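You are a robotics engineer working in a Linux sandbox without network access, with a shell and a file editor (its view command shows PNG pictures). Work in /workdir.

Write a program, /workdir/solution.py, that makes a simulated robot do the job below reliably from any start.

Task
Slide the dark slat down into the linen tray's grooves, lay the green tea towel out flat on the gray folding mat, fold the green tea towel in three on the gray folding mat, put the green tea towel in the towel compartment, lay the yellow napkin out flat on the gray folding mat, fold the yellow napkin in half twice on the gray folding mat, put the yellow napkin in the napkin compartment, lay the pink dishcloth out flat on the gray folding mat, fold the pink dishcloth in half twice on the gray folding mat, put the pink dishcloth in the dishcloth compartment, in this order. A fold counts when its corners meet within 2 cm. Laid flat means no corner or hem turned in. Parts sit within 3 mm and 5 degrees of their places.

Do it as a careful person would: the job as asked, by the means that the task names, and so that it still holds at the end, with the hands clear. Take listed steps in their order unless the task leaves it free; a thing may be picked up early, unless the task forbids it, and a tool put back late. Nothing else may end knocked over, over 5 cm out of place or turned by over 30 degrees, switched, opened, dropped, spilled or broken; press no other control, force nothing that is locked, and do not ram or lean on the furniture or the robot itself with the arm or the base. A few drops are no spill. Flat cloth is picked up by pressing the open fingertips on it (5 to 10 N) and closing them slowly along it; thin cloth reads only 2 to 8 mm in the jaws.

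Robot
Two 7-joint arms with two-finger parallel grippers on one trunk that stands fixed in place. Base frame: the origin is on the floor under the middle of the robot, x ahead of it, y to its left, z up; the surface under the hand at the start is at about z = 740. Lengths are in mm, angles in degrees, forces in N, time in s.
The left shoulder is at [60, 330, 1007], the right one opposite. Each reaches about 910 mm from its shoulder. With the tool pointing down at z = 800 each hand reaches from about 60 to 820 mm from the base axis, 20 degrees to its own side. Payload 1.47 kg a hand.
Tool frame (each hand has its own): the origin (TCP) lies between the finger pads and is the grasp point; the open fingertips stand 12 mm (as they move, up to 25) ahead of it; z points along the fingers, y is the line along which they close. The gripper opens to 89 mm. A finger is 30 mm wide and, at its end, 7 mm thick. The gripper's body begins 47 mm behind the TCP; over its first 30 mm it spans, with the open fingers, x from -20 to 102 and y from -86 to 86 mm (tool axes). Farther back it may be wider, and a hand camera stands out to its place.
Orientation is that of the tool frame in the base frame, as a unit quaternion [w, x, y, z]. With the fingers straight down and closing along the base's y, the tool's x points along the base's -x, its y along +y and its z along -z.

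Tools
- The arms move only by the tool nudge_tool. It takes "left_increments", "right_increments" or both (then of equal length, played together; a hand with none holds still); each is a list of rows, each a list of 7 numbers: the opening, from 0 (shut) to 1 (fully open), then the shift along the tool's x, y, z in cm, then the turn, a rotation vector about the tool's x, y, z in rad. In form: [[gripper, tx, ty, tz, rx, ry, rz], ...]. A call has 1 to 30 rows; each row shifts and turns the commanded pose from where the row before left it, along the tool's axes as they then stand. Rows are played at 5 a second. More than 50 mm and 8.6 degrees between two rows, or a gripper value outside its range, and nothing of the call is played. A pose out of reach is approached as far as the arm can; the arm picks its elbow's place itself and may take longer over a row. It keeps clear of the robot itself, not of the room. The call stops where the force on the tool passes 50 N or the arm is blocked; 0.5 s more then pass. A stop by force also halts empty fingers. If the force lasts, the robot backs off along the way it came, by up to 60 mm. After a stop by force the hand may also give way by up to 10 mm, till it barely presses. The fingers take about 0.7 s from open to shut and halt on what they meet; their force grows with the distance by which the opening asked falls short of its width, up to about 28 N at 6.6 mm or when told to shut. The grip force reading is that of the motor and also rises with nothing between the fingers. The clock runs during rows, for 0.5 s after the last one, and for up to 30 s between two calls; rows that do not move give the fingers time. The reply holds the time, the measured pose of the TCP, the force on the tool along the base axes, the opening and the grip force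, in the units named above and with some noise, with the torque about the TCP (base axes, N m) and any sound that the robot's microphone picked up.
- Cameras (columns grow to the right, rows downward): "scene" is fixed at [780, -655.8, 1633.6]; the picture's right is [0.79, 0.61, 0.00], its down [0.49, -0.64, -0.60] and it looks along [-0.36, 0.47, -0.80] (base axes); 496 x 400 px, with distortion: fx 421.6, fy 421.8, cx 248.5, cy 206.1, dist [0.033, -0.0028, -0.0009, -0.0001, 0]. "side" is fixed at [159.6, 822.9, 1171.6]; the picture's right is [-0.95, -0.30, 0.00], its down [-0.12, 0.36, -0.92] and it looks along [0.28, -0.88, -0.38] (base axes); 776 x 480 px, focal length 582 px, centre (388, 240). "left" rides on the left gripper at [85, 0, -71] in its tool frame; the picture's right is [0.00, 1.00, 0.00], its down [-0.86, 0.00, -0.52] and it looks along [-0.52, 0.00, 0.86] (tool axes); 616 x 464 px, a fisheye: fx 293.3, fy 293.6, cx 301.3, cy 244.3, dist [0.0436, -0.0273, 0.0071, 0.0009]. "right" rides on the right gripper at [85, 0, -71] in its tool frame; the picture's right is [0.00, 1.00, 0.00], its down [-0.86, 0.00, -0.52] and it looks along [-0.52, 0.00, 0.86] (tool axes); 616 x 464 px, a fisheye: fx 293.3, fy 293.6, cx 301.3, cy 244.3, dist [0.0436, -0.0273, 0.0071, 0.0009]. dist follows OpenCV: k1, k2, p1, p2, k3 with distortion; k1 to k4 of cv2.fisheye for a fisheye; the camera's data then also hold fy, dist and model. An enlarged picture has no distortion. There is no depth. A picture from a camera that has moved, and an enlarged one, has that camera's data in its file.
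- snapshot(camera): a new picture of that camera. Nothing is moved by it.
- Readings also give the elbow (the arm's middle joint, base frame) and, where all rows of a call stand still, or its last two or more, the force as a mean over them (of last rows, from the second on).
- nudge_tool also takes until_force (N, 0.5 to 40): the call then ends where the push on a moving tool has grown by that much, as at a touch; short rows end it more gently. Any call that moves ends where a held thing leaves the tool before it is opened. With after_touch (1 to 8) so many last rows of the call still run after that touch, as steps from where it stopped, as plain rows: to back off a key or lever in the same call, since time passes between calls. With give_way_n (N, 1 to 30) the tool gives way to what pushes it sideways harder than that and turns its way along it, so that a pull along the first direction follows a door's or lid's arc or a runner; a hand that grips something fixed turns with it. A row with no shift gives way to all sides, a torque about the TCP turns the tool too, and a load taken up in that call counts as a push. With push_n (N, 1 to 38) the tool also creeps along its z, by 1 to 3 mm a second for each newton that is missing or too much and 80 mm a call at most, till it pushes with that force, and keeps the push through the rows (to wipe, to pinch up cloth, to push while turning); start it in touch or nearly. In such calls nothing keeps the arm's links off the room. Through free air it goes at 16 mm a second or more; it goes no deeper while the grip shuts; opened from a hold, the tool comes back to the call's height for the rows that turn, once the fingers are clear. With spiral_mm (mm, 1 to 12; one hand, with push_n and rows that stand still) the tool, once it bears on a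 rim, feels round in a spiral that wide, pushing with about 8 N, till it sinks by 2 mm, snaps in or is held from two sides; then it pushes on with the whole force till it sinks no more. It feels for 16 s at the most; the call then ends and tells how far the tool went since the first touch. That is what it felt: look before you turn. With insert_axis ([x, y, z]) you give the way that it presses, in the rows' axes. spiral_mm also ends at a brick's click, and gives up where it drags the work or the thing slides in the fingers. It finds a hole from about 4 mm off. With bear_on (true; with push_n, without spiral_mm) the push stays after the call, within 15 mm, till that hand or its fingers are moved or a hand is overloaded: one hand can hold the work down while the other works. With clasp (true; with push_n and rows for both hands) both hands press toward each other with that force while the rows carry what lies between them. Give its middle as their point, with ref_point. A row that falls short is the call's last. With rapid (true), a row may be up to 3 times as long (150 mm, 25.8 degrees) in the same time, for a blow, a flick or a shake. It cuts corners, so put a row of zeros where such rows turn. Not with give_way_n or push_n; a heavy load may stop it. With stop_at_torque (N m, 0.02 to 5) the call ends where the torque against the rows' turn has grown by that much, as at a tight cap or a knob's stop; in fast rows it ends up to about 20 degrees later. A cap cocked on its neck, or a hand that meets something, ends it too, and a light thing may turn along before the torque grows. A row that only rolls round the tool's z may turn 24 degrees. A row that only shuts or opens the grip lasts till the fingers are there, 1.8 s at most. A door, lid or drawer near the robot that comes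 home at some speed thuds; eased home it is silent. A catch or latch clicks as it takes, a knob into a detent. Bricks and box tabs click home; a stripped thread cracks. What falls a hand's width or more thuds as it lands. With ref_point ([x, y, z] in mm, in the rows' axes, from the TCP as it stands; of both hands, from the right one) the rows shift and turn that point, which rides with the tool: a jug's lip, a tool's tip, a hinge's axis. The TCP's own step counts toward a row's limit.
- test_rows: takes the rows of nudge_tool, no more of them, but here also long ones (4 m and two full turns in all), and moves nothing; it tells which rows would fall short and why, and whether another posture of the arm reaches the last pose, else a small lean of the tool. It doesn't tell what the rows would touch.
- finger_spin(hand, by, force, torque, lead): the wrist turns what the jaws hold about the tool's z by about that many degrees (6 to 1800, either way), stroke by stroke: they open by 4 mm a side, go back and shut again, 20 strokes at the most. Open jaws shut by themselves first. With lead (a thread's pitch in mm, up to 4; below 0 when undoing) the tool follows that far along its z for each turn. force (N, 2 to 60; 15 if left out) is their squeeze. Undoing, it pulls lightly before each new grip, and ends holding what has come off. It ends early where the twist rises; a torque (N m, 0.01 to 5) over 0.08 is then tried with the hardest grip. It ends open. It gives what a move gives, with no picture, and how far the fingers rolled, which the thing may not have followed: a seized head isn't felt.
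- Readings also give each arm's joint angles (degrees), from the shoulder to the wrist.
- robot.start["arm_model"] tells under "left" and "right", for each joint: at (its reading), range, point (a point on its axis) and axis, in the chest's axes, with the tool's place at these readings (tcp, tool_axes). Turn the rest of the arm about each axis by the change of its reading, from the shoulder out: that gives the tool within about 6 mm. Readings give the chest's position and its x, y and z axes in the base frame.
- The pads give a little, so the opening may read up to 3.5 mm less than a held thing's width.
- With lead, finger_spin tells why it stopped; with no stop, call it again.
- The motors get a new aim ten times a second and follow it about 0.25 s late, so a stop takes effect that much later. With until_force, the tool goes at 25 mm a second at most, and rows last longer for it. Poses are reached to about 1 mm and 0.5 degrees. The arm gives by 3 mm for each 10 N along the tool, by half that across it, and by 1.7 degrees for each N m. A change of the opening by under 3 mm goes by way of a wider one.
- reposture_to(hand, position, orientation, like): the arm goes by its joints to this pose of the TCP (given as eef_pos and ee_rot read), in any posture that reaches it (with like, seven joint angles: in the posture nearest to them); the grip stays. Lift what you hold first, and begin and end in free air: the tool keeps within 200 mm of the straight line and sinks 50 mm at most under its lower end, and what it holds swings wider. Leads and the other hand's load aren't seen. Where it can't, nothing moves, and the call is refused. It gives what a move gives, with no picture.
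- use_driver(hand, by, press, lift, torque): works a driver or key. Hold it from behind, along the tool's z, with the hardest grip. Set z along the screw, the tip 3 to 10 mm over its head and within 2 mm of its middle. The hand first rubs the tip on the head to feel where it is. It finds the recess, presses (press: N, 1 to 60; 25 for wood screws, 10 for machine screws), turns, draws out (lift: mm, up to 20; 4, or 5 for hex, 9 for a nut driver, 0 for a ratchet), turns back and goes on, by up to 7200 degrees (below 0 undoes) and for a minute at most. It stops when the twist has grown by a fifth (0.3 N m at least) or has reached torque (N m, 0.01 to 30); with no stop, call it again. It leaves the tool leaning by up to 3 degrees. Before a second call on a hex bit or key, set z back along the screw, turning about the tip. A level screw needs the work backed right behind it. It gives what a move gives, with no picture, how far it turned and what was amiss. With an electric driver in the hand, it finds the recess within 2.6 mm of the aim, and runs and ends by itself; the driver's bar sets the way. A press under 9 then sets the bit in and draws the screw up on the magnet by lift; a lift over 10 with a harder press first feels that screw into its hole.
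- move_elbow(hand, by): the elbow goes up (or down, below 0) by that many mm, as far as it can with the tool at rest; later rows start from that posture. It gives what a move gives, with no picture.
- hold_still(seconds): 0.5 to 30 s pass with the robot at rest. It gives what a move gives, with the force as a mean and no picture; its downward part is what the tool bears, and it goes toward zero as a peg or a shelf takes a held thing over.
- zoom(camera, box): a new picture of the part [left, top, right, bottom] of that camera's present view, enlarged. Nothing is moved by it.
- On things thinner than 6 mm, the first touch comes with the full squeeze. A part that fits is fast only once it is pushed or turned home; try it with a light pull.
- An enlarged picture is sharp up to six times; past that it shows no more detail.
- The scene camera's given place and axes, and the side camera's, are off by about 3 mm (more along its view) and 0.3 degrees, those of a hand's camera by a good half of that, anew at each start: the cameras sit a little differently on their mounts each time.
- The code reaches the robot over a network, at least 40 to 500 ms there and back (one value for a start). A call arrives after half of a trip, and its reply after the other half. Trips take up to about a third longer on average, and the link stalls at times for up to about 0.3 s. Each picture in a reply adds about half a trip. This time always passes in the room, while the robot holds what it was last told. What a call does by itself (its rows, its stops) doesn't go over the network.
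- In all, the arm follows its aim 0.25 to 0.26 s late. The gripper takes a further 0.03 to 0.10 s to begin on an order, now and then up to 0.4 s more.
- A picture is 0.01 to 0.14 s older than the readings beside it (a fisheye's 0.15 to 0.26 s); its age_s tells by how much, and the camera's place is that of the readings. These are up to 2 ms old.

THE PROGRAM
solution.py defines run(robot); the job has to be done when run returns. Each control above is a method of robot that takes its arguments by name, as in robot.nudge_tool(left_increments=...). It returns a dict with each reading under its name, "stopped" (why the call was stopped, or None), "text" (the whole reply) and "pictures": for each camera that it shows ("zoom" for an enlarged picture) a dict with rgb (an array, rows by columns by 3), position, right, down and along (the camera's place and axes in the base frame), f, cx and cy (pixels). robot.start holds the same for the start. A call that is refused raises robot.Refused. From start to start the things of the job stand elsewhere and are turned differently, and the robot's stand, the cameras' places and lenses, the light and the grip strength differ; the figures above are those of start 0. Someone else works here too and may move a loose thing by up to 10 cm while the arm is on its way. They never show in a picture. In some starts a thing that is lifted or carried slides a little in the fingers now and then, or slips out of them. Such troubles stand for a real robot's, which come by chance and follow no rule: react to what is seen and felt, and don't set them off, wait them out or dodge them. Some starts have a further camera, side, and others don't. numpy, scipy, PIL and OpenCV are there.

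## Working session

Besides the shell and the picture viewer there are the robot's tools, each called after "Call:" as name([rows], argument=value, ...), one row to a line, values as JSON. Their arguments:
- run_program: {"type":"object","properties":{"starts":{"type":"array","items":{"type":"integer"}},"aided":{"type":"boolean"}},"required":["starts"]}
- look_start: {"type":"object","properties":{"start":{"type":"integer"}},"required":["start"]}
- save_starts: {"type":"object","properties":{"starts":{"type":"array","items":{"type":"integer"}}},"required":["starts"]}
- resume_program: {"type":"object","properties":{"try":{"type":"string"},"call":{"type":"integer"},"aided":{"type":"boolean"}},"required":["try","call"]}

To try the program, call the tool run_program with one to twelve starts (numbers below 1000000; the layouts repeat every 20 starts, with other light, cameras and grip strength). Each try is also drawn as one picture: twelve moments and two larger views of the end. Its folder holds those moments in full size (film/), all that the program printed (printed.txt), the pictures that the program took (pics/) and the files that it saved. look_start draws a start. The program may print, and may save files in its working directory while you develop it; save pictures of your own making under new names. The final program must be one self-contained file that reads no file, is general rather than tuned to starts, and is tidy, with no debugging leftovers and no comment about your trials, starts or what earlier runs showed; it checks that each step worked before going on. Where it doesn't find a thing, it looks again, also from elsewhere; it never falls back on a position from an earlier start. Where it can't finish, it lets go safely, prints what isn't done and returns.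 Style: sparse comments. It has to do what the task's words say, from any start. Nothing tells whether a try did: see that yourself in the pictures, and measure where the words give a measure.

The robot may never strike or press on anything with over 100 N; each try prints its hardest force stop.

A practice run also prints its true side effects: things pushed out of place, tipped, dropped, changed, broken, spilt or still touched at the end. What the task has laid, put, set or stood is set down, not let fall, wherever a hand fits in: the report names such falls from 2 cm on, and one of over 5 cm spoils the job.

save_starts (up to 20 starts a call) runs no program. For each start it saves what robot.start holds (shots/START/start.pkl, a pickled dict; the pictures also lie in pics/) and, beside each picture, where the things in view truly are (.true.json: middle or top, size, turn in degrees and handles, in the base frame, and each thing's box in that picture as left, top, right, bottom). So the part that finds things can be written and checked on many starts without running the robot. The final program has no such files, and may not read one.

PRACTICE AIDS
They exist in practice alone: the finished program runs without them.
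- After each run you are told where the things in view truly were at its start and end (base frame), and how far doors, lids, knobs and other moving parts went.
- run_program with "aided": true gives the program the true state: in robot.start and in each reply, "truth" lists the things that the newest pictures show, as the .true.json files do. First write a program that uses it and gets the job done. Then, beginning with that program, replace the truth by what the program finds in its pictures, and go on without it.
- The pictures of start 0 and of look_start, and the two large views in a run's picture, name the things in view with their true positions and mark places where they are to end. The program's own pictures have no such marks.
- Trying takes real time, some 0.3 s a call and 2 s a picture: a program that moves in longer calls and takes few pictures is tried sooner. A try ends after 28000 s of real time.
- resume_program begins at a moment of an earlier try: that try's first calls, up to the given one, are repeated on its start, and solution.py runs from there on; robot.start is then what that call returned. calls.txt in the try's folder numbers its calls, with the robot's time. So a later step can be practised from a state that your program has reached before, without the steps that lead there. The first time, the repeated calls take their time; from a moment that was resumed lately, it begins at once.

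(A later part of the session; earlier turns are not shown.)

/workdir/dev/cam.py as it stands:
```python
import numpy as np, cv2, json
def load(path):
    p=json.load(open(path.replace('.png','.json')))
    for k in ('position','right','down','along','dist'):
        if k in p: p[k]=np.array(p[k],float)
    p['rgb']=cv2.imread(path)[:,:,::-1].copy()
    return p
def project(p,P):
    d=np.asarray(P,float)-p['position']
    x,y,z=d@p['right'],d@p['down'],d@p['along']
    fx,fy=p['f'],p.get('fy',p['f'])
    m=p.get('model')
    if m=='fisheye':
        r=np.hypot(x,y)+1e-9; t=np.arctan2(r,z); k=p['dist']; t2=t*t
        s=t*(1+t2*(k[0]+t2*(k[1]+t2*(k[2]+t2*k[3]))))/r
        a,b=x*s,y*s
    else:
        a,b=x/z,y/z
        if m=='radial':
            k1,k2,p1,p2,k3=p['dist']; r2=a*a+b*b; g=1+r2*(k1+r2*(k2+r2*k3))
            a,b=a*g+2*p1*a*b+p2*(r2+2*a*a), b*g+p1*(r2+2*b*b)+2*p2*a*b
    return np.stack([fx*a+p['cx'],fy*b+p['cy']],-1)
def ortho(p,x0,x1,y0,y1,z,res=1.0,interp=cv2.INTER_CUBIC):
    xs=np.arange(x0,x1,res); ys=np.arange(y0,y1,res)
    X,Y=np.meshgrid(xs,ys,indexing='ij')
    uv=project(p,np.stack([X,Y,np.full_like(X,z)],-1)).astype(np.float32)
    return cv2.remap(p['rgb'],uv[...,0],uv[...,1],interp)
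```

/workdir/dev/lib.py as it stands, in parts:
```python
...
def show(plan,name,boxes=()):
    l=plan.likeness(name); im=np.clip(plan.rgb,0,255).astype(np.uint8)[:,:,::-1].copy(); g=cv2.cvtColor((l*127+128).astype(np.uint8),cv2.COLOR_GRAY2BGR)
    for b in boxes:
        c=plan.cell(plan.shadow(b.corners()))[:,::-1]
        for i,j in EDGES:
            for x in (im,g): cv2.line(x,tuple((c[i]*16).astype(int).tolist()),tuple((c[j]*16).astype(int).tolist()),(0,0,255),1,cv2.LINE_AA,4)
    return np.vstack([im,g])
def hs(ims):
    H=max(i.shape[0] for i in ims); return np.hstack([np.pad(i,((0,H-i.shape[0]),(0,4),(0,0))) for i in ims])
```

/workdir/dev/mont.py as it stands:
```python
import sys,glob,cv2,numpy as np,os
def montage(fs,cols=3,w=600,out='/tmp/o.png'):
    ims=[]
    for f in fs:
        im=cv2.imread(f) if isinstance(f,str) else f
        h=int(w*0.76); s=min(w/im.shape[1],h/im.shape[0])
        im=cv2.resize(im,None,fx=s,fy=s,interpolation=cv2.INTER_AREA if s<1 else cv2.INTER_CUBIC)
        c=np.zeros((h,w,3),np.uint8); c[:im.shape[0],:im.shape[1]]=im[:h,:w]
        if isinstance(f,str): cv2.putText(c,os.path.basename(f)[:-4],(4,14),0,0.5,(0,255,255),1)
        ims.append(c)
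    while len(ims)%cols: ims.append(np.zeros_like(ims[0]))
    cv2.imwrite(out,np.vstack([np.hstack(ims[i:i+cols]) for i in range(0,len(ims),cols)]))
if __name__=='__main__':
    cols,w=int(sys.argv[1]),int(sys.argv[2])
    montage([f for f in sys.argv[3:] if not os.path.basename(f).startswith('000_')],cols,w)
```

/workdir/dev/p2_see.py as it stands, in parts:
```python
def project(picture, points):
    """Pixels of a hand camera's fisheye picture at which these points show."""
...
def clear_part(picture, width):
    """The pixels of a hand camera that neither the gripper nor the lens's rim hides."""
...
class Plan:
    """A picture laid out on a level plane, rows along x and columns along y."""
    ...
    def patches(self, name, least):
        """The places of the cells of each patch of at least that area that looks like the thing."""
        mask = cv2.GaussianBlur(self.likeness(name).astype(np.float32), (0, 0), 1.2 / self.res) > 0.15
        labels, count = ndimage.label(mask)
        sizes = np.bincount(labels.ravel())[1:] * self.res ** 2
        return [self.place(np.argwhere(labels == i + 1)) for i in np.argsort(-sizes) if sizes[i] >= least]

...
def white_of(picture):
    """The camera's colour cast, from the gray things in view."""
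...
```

```bash
cd /workdir; ls runs/013_start21/pics/*.png | xargs -n1 basename | tr '\n' ' '; python3 dev/mont.py 4 470 $(ls runs/013_start21/pics/*.png | grep -v 000_ | sed -n 3,10p); cut -c1-200 runs/013_start21/log.txt | sed -n 8,50p
```

```text
000_left.png 000_right.png 000_scene.png 000_side.png 002_left.png 003_right.png 006_right.png 008_right.png 010_right.png 018_right.png 021_left.png 027_right.png 029_left.png 043_left.png 047_left.png 048_right.png 050_right.png HOVER [-0.8  0.5] 0.82
  12.2 n1 r [498, -444, 804, -254, 3, -12, 30] err [-1.6, -0.9, -1.6, 0.1] F [-1.2, -0.5, 0.6] w 30.2 q [48, 12, -58, 138, -2, 31, 66] 
  14.6 n9 r [500, -452, 763, -254, 3, -12, 30] err [-0.4, -1.7, 0.6, 0.1] F [0.0, -0.3, 0.1] w 30.2 q [39, 20, -49, 137, 9, 25, 58] 
  16.1 n2 r [500, -452, 763, -254, 3, -12, 0] err [-0.4, -1.6, 0.8, 0.1] F [0.2, 0.0, 0.0] w 7.9 q [39, 20, -49, 137, 9, 25, 58] 
GRIP 7.9 [0.21 0.05 0.01]
  17.5 n4 r [500, -452, 822, -254, 3, -12, 0] err [-0.8, -0.2, -0.4, 0.1] F [0.3, 1.3, -0.9] w 7.9 q [49, 9, -61, 136, -6, 34, 67] 
  21.9 n19 r [601, -10, 820, -180, 12, 0, 0] err [-0.4, -1.3, 2.6, -0.0] F [0.2, -0.2, -1.2] w 7.9 q [52, 32, -23, 100, 9, 40, 27] | l [638, 234, 882, 90, 0, -50, 89] err [-0.3, 0.3, -1.0, 0.1] F [-0.
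FRONT [ 2.2 -1.4] -0.45 0.96
RIBS 174.2 0.24 aside 0.8 0.73 y 38.4
  24.1 n5 r [655, 38, 815, -180, 12, 0, 0] err [-3.2, -3.2, 1.1, -0.2] F [-6.5, -2.8, 3.6] w 9.1 q [50, 46, -23, 77, 12, 50, 28] | l [638, 195, 850, 90, 0, -50, 89] err [-0.3, -1.0, -1.8, 0.1] F [0.1,
SIDE 2.0 27.4 tilt 9.3 match 0.76 [ 3.5  3.6 -7.5]
  26.0 n3 r [648, 38, 834, -180, 17, 0, 0] err [-0.9, -1.4, 2.0, 0.3] F [0.0, 0.2, -0.6] w 8.2 q [54, 42, -25, 85, 9, 43, 31] 
  28.1 n6 r [648, 38, 824, -180, 17, 0, 0] err [-2.0, -0.6, 0.8, 0.3] F [-0.3, -1.1, -0.6] w 8.2 q [54, 42, -25, 85, 9, 42, 31] STOP stopped in row 6 (right hand): the force on the tool changed by as 
BLOCKED [646.   37.8 824.4] [-0.3 -1.1 -0.6] [0.02, 0.06, 0.02]
  29.2 n1 r [648, 38, 815, -180, 17, 0, 0] err [-3.1, 0.8, 2.0, 0.2] F [-3.8, 0.4, 2.9] w 8.2 q [54, 43, -25, 86, 10, 41, 31] 
  30.6 n4 r [593, -10, 844, -180, 21, 0, 0] err [-0.5, -1.7, 0.6, 0.2] F [0.3, -0.3, -1.2] w 8.2 q [63, 27, -31, 110, 2, 29, 34] | l [638, 234, 882, 90, 0, -50, 89] err [0.1, -1.4, -2.0, 0.1] F [-0.3,
FRONT [-0.2 -0.6] -0.23 0.96
RIBS 173.5 0.90 aside 0.4 0.91 y 38.8
  32.8 n5 r [644, 39, 839, -180, 21, 0, 0] err [-0.9, -1.5, -0.2, 0.2] F [0.2, 0.3, -0.3] w 8.2 q [57, 39, -27, 91, 6, 36, 34] | l [638, 195, 850, 90, 0, -50, 89] err [0.4, -1.4, -2.2, 0.1] F [-0.4, -
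SIDE -4.7 47.0 tilt 6.9 match 0.88 [ 4.3  3.6 -8.1]
  34.1 n1 r [647, 39, 837, -180, 24, 0, 0] err [-0.6, -2.0, 0.2, 0.2] F [-0.3, -0.5, -0.3] w 8.2 q [59, 39, -29, 93, 5, 32, 35] 
  36.0 n6 r [647, 39, 827, -180, 24, 0, 0] err [-0.3, -0.9, 0.8, 0.2] F [-0.4, 0.0, -0.9] w 8.2 q [59, 40, -28, 93, 5, 31, 36] 
  37.7 n7 r [653, 39, 827, -180, 24, 0, 0] err [-4.8, -1.1, -0.2, 0.3] F [0.5, 0.8, -0.1] w 8.2 q [58, 40, -28, 93, 5, 31, 35] STOP stopped in row 5 (right hand): the force on the tool changed by as m
WALL -0.9
  38.6 n1 r [646, 39, 824, -180, 26, 0, 0] err [-0.5, -0.2, 0.1, -0.1] F [0.9, 2.1, -0.5] w 8.2 q [60, 40, -29, 95, 4, 28, 37] 
  41.2 n10 r [644, 39, 815, -180, 28, 0, 0] err [-0.1, -0.5, -0.0, -0.2] F [0.9, 1.2, -0.3] w 8.2 q [62, 41, -31, 98, 3, 24, 39] 
  43.3 n7 r [644, 39, 788, -180, 28, 0, 0] err [-0.2, 0.0, 7.9, -0.1] F [0.1, 1.6, 0.7] w 8.2 q [62, 43, -30, 98, 4, 22, 40] STOP stopped in row 7 (right hand): the force on the tool changed by as muc
HOME 4.9 [0.1 1.6 0.7]
  44.6 n2 r [644, 40, 788, -180, 28, 0, 0] err [-0.2, -0.4, 7.7, -0.1] F [0.7, 1.3, 0.0] w 8.2 q [61, 43, -30, 98, 4, 22, 40] STOP stopped in row 2 (right hand): the force on the tool changed by as mu
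HOME 4.7 [0.7 1.3 0. ]
  45.8 n2 r [645, 40, 788, -180, 28, 0, 0] err [-0.3, 0.1, 7.3, -0.1] F [-4.7, -2.1, 10.1] w 8.2 q [61, 43, -30, 98, 4, 22, 40] 
HOME 4.3 [-4.7 -2.1 10.1]
  48.1 n4 r [645, 40, 868, -180, 28, 0, 28] err [-0.2, -1.5, -1.4, -0.1] F [0.0, 0.3, -0.5] w 28.0 q [63, 36, -32, 96, 1, 30, 39] 
  49.3 n3 r [651, 35, 871, -180, 8, 0, 0] err [0.3, -2.5, -3.0, -0.0] F [0.2, -0.1, 0.3] w 0.0 q [46, 45, -21, 68, 12, 62, 27] | l [638, 195, 850, 90, 0, -50, 89] err [0.6, -1.3, -1.9, 0.1] F [0.4, -0
SIDE -1.3 3.1 tilt 0.1 match 0.89 [ 3.5  3.7 -7.9]
  51.9 n3 r [651, 35, 956, -180, 8, 0, 0] err [1.0, -0.6, 0.8, -0.0] F [0.4, 0.5, 0.5] w 0.0 q [44, 44, -21, 55, 11, 76, 28] | l [637, 310, 946, 90, 0, -50, 89] err [0.0, -4.6, -3.4, 0.1] F [-1.0, 0.5
  55.1 n9 l [520, 120, 1040, 180, 12, 0, 89] err [-0.6, -0.6, -1.5, 0.1] F [0.7, 0.2, 0.4] w 88.8 q [28, -4, -1, 109, -6, 65, 30] | r [520, -260, 1040, -180, 12, 0, 89] err [0.4, 1.9, 2.4, 0.3] F [0.1
  58.1 n5 r [311, -407, 1040, -180, 12, 0, 89] err [0.2, 0.0, 1.0, 0.0] F [-0.1, 0.6, 0.5] w 89.1 q [27, -65, -26, 144, -26, 86, 12] | l [400, 290, 980, 180, 0, 0, 89] err [1.2, -3.2, -1.0, -0.2] F [-
LOOK green area 21053.0 True [130. 177. 124. 213.] misfit 31.4 [ 374. -417.] yaw -21
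TRAY [4.2 2.2] -0.5 0.63
STATE green None 58
  61.1 n5 l [400, 290, 980, 180, 0, 0, 89] err [0.7, 1.1, 0.0, 0.3] F [-0.5, -0.4, 0.3] w 88.8 q [23, -27, -14, 135, -6, 71, 13] | r [400, -370, 980, -180, 0, 0, 89] err [-0.1, -1.8, 1.4, -0.1] F [-0.
```

View /tmp/o.png

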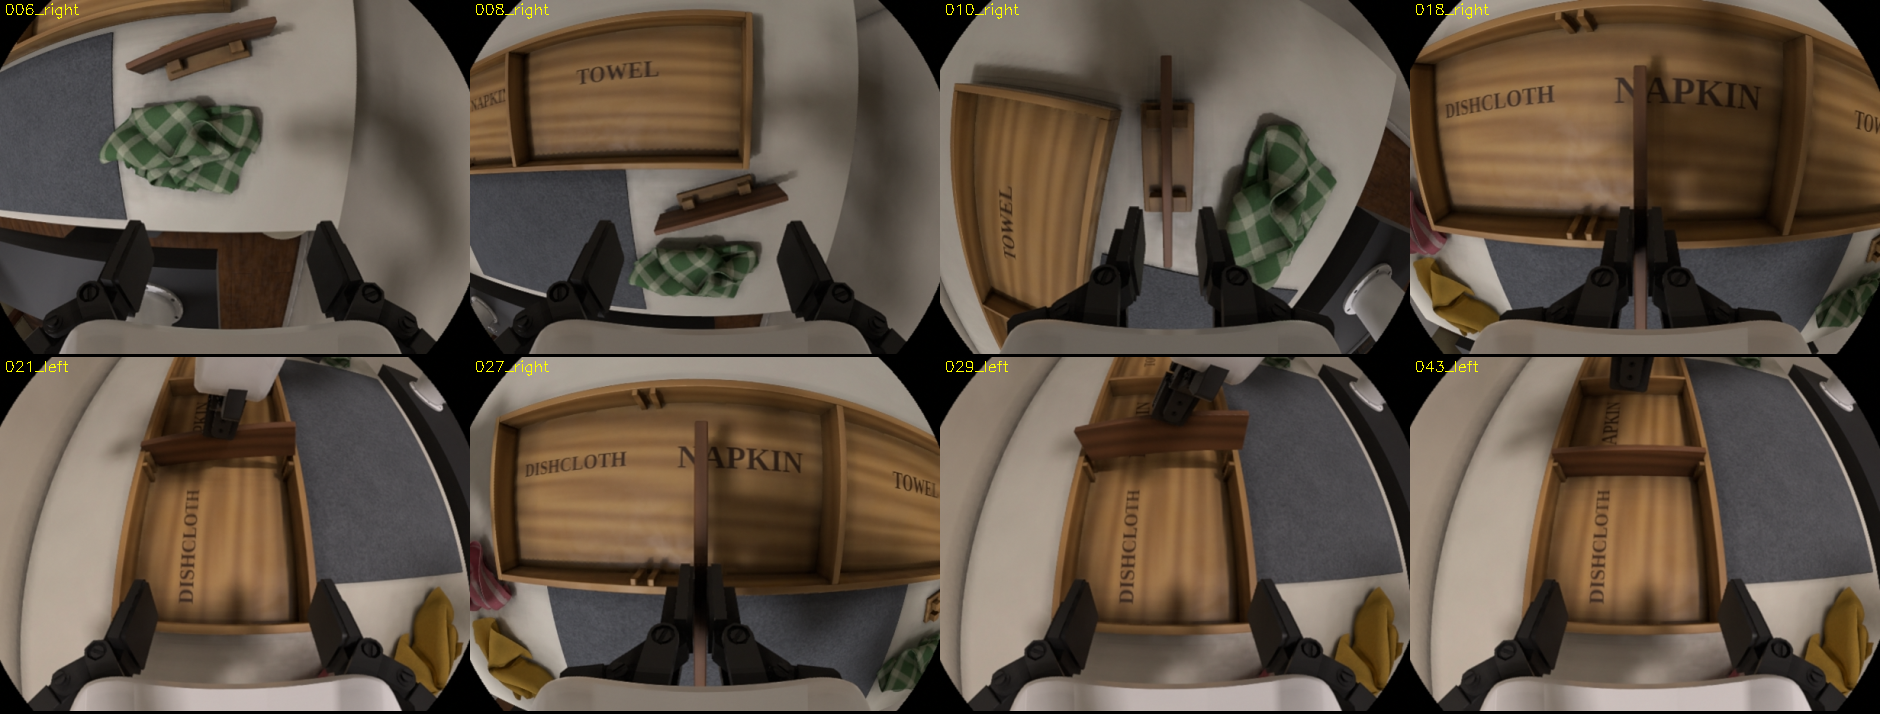

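```bash
cd /workdir; ls runs/013_start23/pics/*.png | grep -v 000_ | xargs -n1 basename | tr '\n' ' '; echo; ls runs/013_start29/pics/*.png | grep -v 000_| xargs -n1 basename | tr '\n' ' ';  python3 dev/mont.py 6 315 $(ls runs/013_start23/pics/*right.png | grep -v 000_ | sed -n '6p;9p;12p;15p;18p;21p') $(ls runs/013_start29/pics/*right.png | grep -v 000_ | sed -n '6p;9p;11p;12p;13p;14p;16p;17p;19p;20p;21p;22p') $(ls runs/013_start22/pics/*right.png | grep -v 000_ | sed -n '6,8p') $(ls runs/013_start26/pics/*right.png | grep -v 000_ | sed -n '6p;9p;12p')
```

```text
002_left.png 003_right.png 006_right.png 008_right.png 010_right.png 024_left.png 025_right.png 027_right.png 030_right.png 041_left.png 042_right.png 044_right.png 047_right.png 059_left.png 060_right.png 063_right.png 065_right.png 078_left.png 079_right.png 081_right.png 083_right.png 097_left.png 098_right.png 100_right.png 102_right.png 114_left.png 115_right.png 118_right.png 120_right.png 
002_left.png 003_right.png 006_right.png 008_right.png 011_right.png 024_left.png 025_right.png 028_right.png 030_right.png 052_left.png 053_right.png 057_right.png 059_right.png 072_left.png 073_right.png 075_right.png 078_right.png 095_left.png 098_right.png 105_left.png 106_right.png 109_left.png 111_left.png 123_left.png 124_right.png 126_right.png 129_right.png 131_right.png 138_right.png 140_right.png 146_left.png 147_right.png 149_right.png 152_right.png 
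```

View /tmp/o.png

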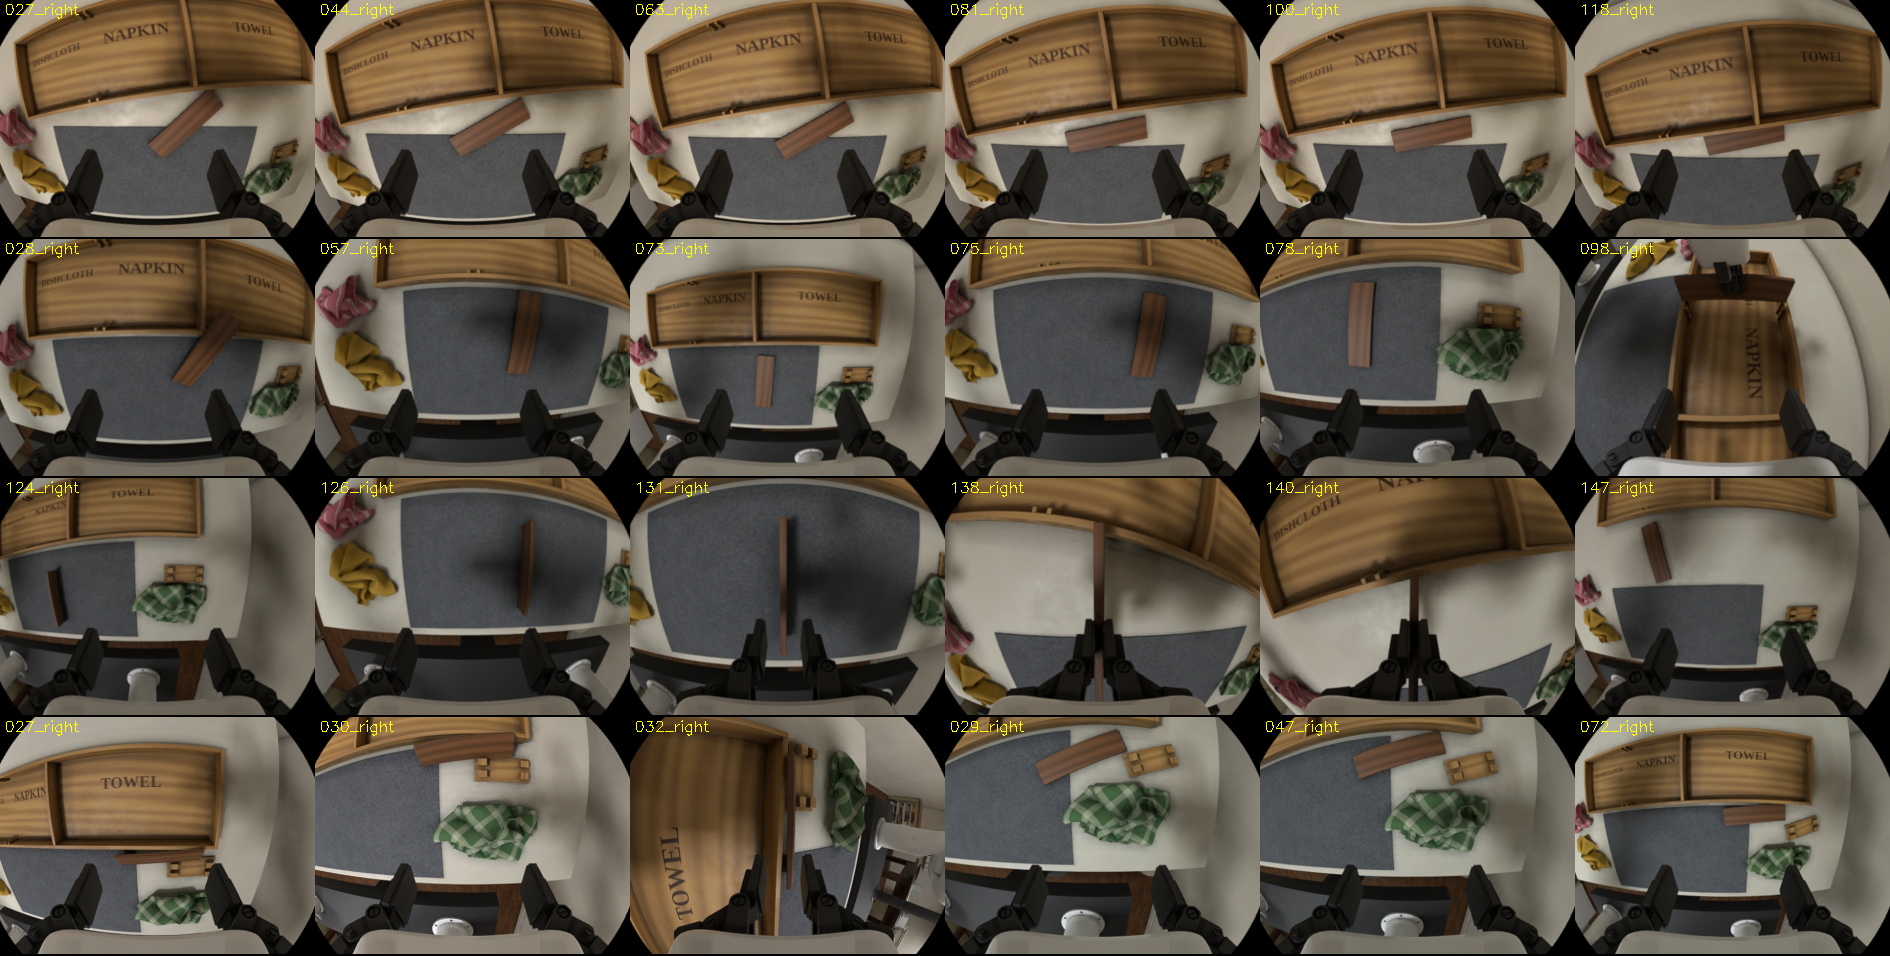

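```bash
cd /workdir; cat > /tmp/a.py <<'EOF'
exec(open('/workdir/dev/lib.py').read())
for s in (21,25,24,28):
    out=[]
    for f in sorted(glob.glob(f'runs/013_start{s}/pics/*_right.png')):
        p=load(f)
        if 620<p['position'][0]<720 and abs(p['position'][1])<40 and p['position'][2]<990: out.append((f[-13:-10],project(p,[737,39,782]).round().tolist()))
    print(s,out)
EOF
python3 /tmp/a.py; grep -B3 -A12 "not in sight" runs/013_start28/log.txt | cut -c1-160 | head -8; grep -B4 "could not get" runs/013_start2[04]/log.txt | cut -c20-230; ls runs/013_start28/pics/*.png | xargs -n1 basename | tr '\n' ' '
```

```text
21 [('018', [207.0, 15.0]), ('027', [227.0, 45.0])]
25 [('020', [216.0, 17.0])]
24 [('041', [205.0, 18.0]), ('049', [211.0, 11.0]), ('057', [208.0, 7.0]), ('065', [205.0, 11.0]), ('073', [206.0, 9.0]), ('111', [213.0, 14.0]), ('113', [201.0, -7.0]), ('121', [200.0, -30.0]), ('129', [202.0, -29.0]), ('136', [204.0, -29.0]), ('144', [196.0, -37.0]), ('152', [199.0, -34.0]), ('180', [197.0, 1.0])]
28 [('093', [208.0, 11.0]), ('101', [206.0, 5.0]), ('109', [207.0, 3.0]), ('144', [211.0, 15.0])]
  151.7 n18 r [400, -66, 748, -180, 0, 0, 0] err [-0.4, -1.3, 66.9, -0.2] F [0.7, 0.1, -0.3] w 8.0 q [63, 5, -25, 135, 4, 41, 35] STOP stopped in row 4 (right h
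  153.4 n4 r [400, -66, 885, -180, 0, 0, 33] err [3.5, -2.1, -0.6, -0.2] F [0.1, 0.7, -0.8] w 32.8 q [62, -3, -25, 130, -1, 53, 38] 
  155.4 n6 l [520, 120, 1040, 180, 12, 0, 89] err [-1.0, 0.5, 0.7, -0.1] F [-0.2, 0.2, 0.5] w 88.9 q [26, -5, 1, 110, -6, 64, 29] | r [520, -260, 1040, -180, 12
SETBACK slat the slat is not in sight
  157.1 n4 l [505, 120, 1108, 180, 12, 0, 89] err [-0.4, 0.2, 0.1, -0.2] F [-0.1, -0.3, -0.4] w 88.9 q [26, -6, 2, 100, -6, 76, 29] 
  158.4 n4 r [507, -261, 1106, -180, 11, 0, 89] err [0.9, -0.6, -0.6, 0.1] F [0.8, 1.1, -0.5] w 88.7 q [50, -18, -33, 108, -14, 76, 19] 
  159.9 n4 l [450, 230, 1040, 180, 12, 0, 89] err [-0.3, 2.5, -0.8, -0.1] F [0.6, 0.1, -0.5] w 88.9 q [22, -26, -5, 129, -6, 65, 19] | r [450, -370, 1040, -180,
  163.2 n8 r [342, 44, 930, -180, 12, 0, 89] err [1.1, 1.6, 0.5, -0.2] F [-0.7, -0.4, -0.7] w 88.7 q [59, -4, -1, 126, -13, 53, 65] | l [400, 350, 980, 180, 0, 
g.txt-  72.9 n6 l [658, 39, 768, 181, 9, 0, 0] err [-0.9, -0.2, 15.5, -0.0] F [0.2, -0.4, -0.1] w 8.2 q [172, -55, -129, 84, -54, 58, 56] STOP stopped in row 3 (left hand): the force on the tool changed by as mu
g.txt-BLOCKED [657.5  39.2 783.4] [ 0.2 -0.4 -0.1] [-0.04, -0.03, 0.0]
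g.txt-  74.5 n4 l [658, 39, 817, 181, 9, 0, 0] err [0.1, 1.0, 5.4, -0.1] F [0.3, -0.1, 0.5] w 8.2 q [171, -53, -127, 81, -51, 63, 54] 
g.txt-  75.7 n3 l [611, 84, 789, 180, 13, 0, 0] err [10.9, 1.5, 12.4, 0.8] F [19.4, -2.9, 5.0] w 8.2 q [159, -43, -125, 104, -58, 47, 63] | r [641, -159, 882, -90, 0, 50, 89] err [1.7, -1.5, -1.6, -0.4] F [-0.2,
g.txt:  76.9 n3 l [611, 84, 789, 180, 13, 0, 0] err [10.9, 1.9, 12.3, 0.8] F [19.6, -3.4, 5.6] w 8.2 q [159, -43, -125, 104, -58, 47, 62] | r [641, -159, 882, -90, 0, 50, 89] err [1.7, -1.3, -1.8, -0.4] F [0.2, 
g.txt:SETBACK slat a hand could not get to its place

g.txt-  91.8 n10 r [659, 24, 777, -180, 10, 0, 0] err [-0.1, 4.3, 10.7, -0.1] F [-0.3, 0.4, 0.7] w 8.0 q [23, 49, 14, 75, -21, 50, 44] STOP stopped in row 9 (right hand): the force on the tool changed by as much
g.txt-BLOCKED [659.1  28.2 787.2] [-0.3  0.4  0.7] [-0.03, -0.12, -0.03]
g.txt-  93.0 n3 r [660, 24, 807, -180, 7, 0, 0] err [-0.7, 4.3, 0.7, 0.0] F [-0.5, -1.9, -0.4] w 8.0 q [23, 47, 14, 74, -20, 52, 44] 
g.txt-  94.2 n3 r [606, -7, 809, -180, 10, 0, 0] err [12.8, 5.8, 14.0, -1.3] F [18.0, 5.7, 11.4] w 8.4 q [21, 32, 13, 98, -23, 38, 49] | l [642, 236, 882, 90, 0, -50, 89] err [-3.3, 0.7, 0.5, 0.1] F [0.3, -0.5, 
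g.txt:  95.4 n3 r [606, -7, 809, -180, 10, 0, 0] err [13.0, 4.8, 13.3, -1.1] F [18.5, 5.0, 11.3] w 8.0 q [21, 32, 13, 98, -23, 38, 49] | l [642, 236, 882, 90, 0, -50, 89] err [-3.1, 0.7, 0.5, 0.0] F [0.4, 0.0, -
g.txt:SETBACK slat a hand could not get to its place
g.txt-  96.8 n4 l [639, 290, 928, 90, 0, -50, 89] err [0.5, -0.1, -1.0, 0.1] F [0.2, -0.2, 0.1] w 88.6 q [113, -81, -88, 89, -34, 74, -73] 
g.txt-  102.1 n23 r [402, -70, 838, -180, 0, 0, 0] err [-12.7, -5.6, -9.5, 0.8] F [-0.7, -0.3, -0.7] w 8.0 q [16, 2, 22, 135, 0, 46, 37] | l [400, 290, 980, 180, 0, 0, 89] err [1.0, -0.1, -2.6, 0.1] F [0.1, 0.7,
g.txt:  103.3 n23 r [402, -70, 838, -180, 0, 0, 0] err [-12.9, -5.7, -8.8, 0.8] F [0.0, -0.1, -0.4] w 8.0 q [16, 2, 22, 135, 0, 46, 37] | l [400, 290, 980, 180, 0, 0, 89] err [1.0, 0.0, -2.6, 0.1] F [-0.2, 0.1, 
000_left.png 000_right.png 000_scene.png 000_side.png 002_left.png 003_right.png 006_right.png 008_right.png 010_right.png 024_left.png 025_right.png 027_right.png 029_right.png 043_left.png 044_right.png 046_right.png 049_right.png 066_left.png 068_right.png 076_left.png 077_right.png 081_right.png 083_right.png 086_right.png 093_right.png 096_left.png 101_right.png 104_left.png 109_right.png 111_left.png 123_left.png 124_right.png 129_left.png 130_right.png 132_right.png 134_right.png 137_right.png 144_right.png 146_left.png 156_left.png 160_left.png 161_right.png 163_right.png 
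```

```bash
cd /workdir; grep "151.7" runs/013_start28/log.txt | cut -c120-400;  cat > /tmp/a.py <<'EOF'
exec(open('/workdir/dev/lib.py').read())
ims=[]
for f in ('123_left','124_right','129_left','130_right'):
    p=load(f'runs/013_start28/pics/{f}.png'); pl=Plan((p,clear_part(p,89),white_of(p)),(450,-70),(400,500),762,1.25)
    ims.append(show(pl,'slat')); pl=Plan((p,clear_part(p,89),white_of(p)),(550,-50),(620,1200),762,2)
    print([(q.mean(0).round(),len(q)*4,round(np.linalg.norm(np.ptp(q,axis=0)))) for q in pl.patches('slat',200)])
cv2.imwrite('/tmp/o.png',hs(ims))
EOF
python3 /tmp/a.py
```

```text
4, 41, 35] STOP stopped in row 4 (right hand): the force on the tool changed by as much as was asked; the commanded pose now lies on the row's line, as far along as the tool got // right joints allow a turn about the tool's z of: [140.0, -210.0] / stopped in row 4 (right hand): th
[(array([489., 530.]), 15704, 432), (array([423., -68.]), 2760, 95), (array([247., 182.]), 2640, 167), (array([247., -10.]), 356, 26), (array([566., 283.]), 212, 54)]
[(array([247., 306.]), 4248, 273), (array([ 247., -276.]), 4120, 251), (array([422., -64.]), 2792, 96), (array([556., 270.]), 1496, 101)]
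[(array([477., 534.]), 11064, 367), (array([379., -71.]), 8044, 195), (array([245., 268.]), 2620, 222)]
[(array([378., -61.]), 8068, 195), (array([245., 175.]), 4500, 368), (array([ 245., -365.]), 3280, 286)]
```

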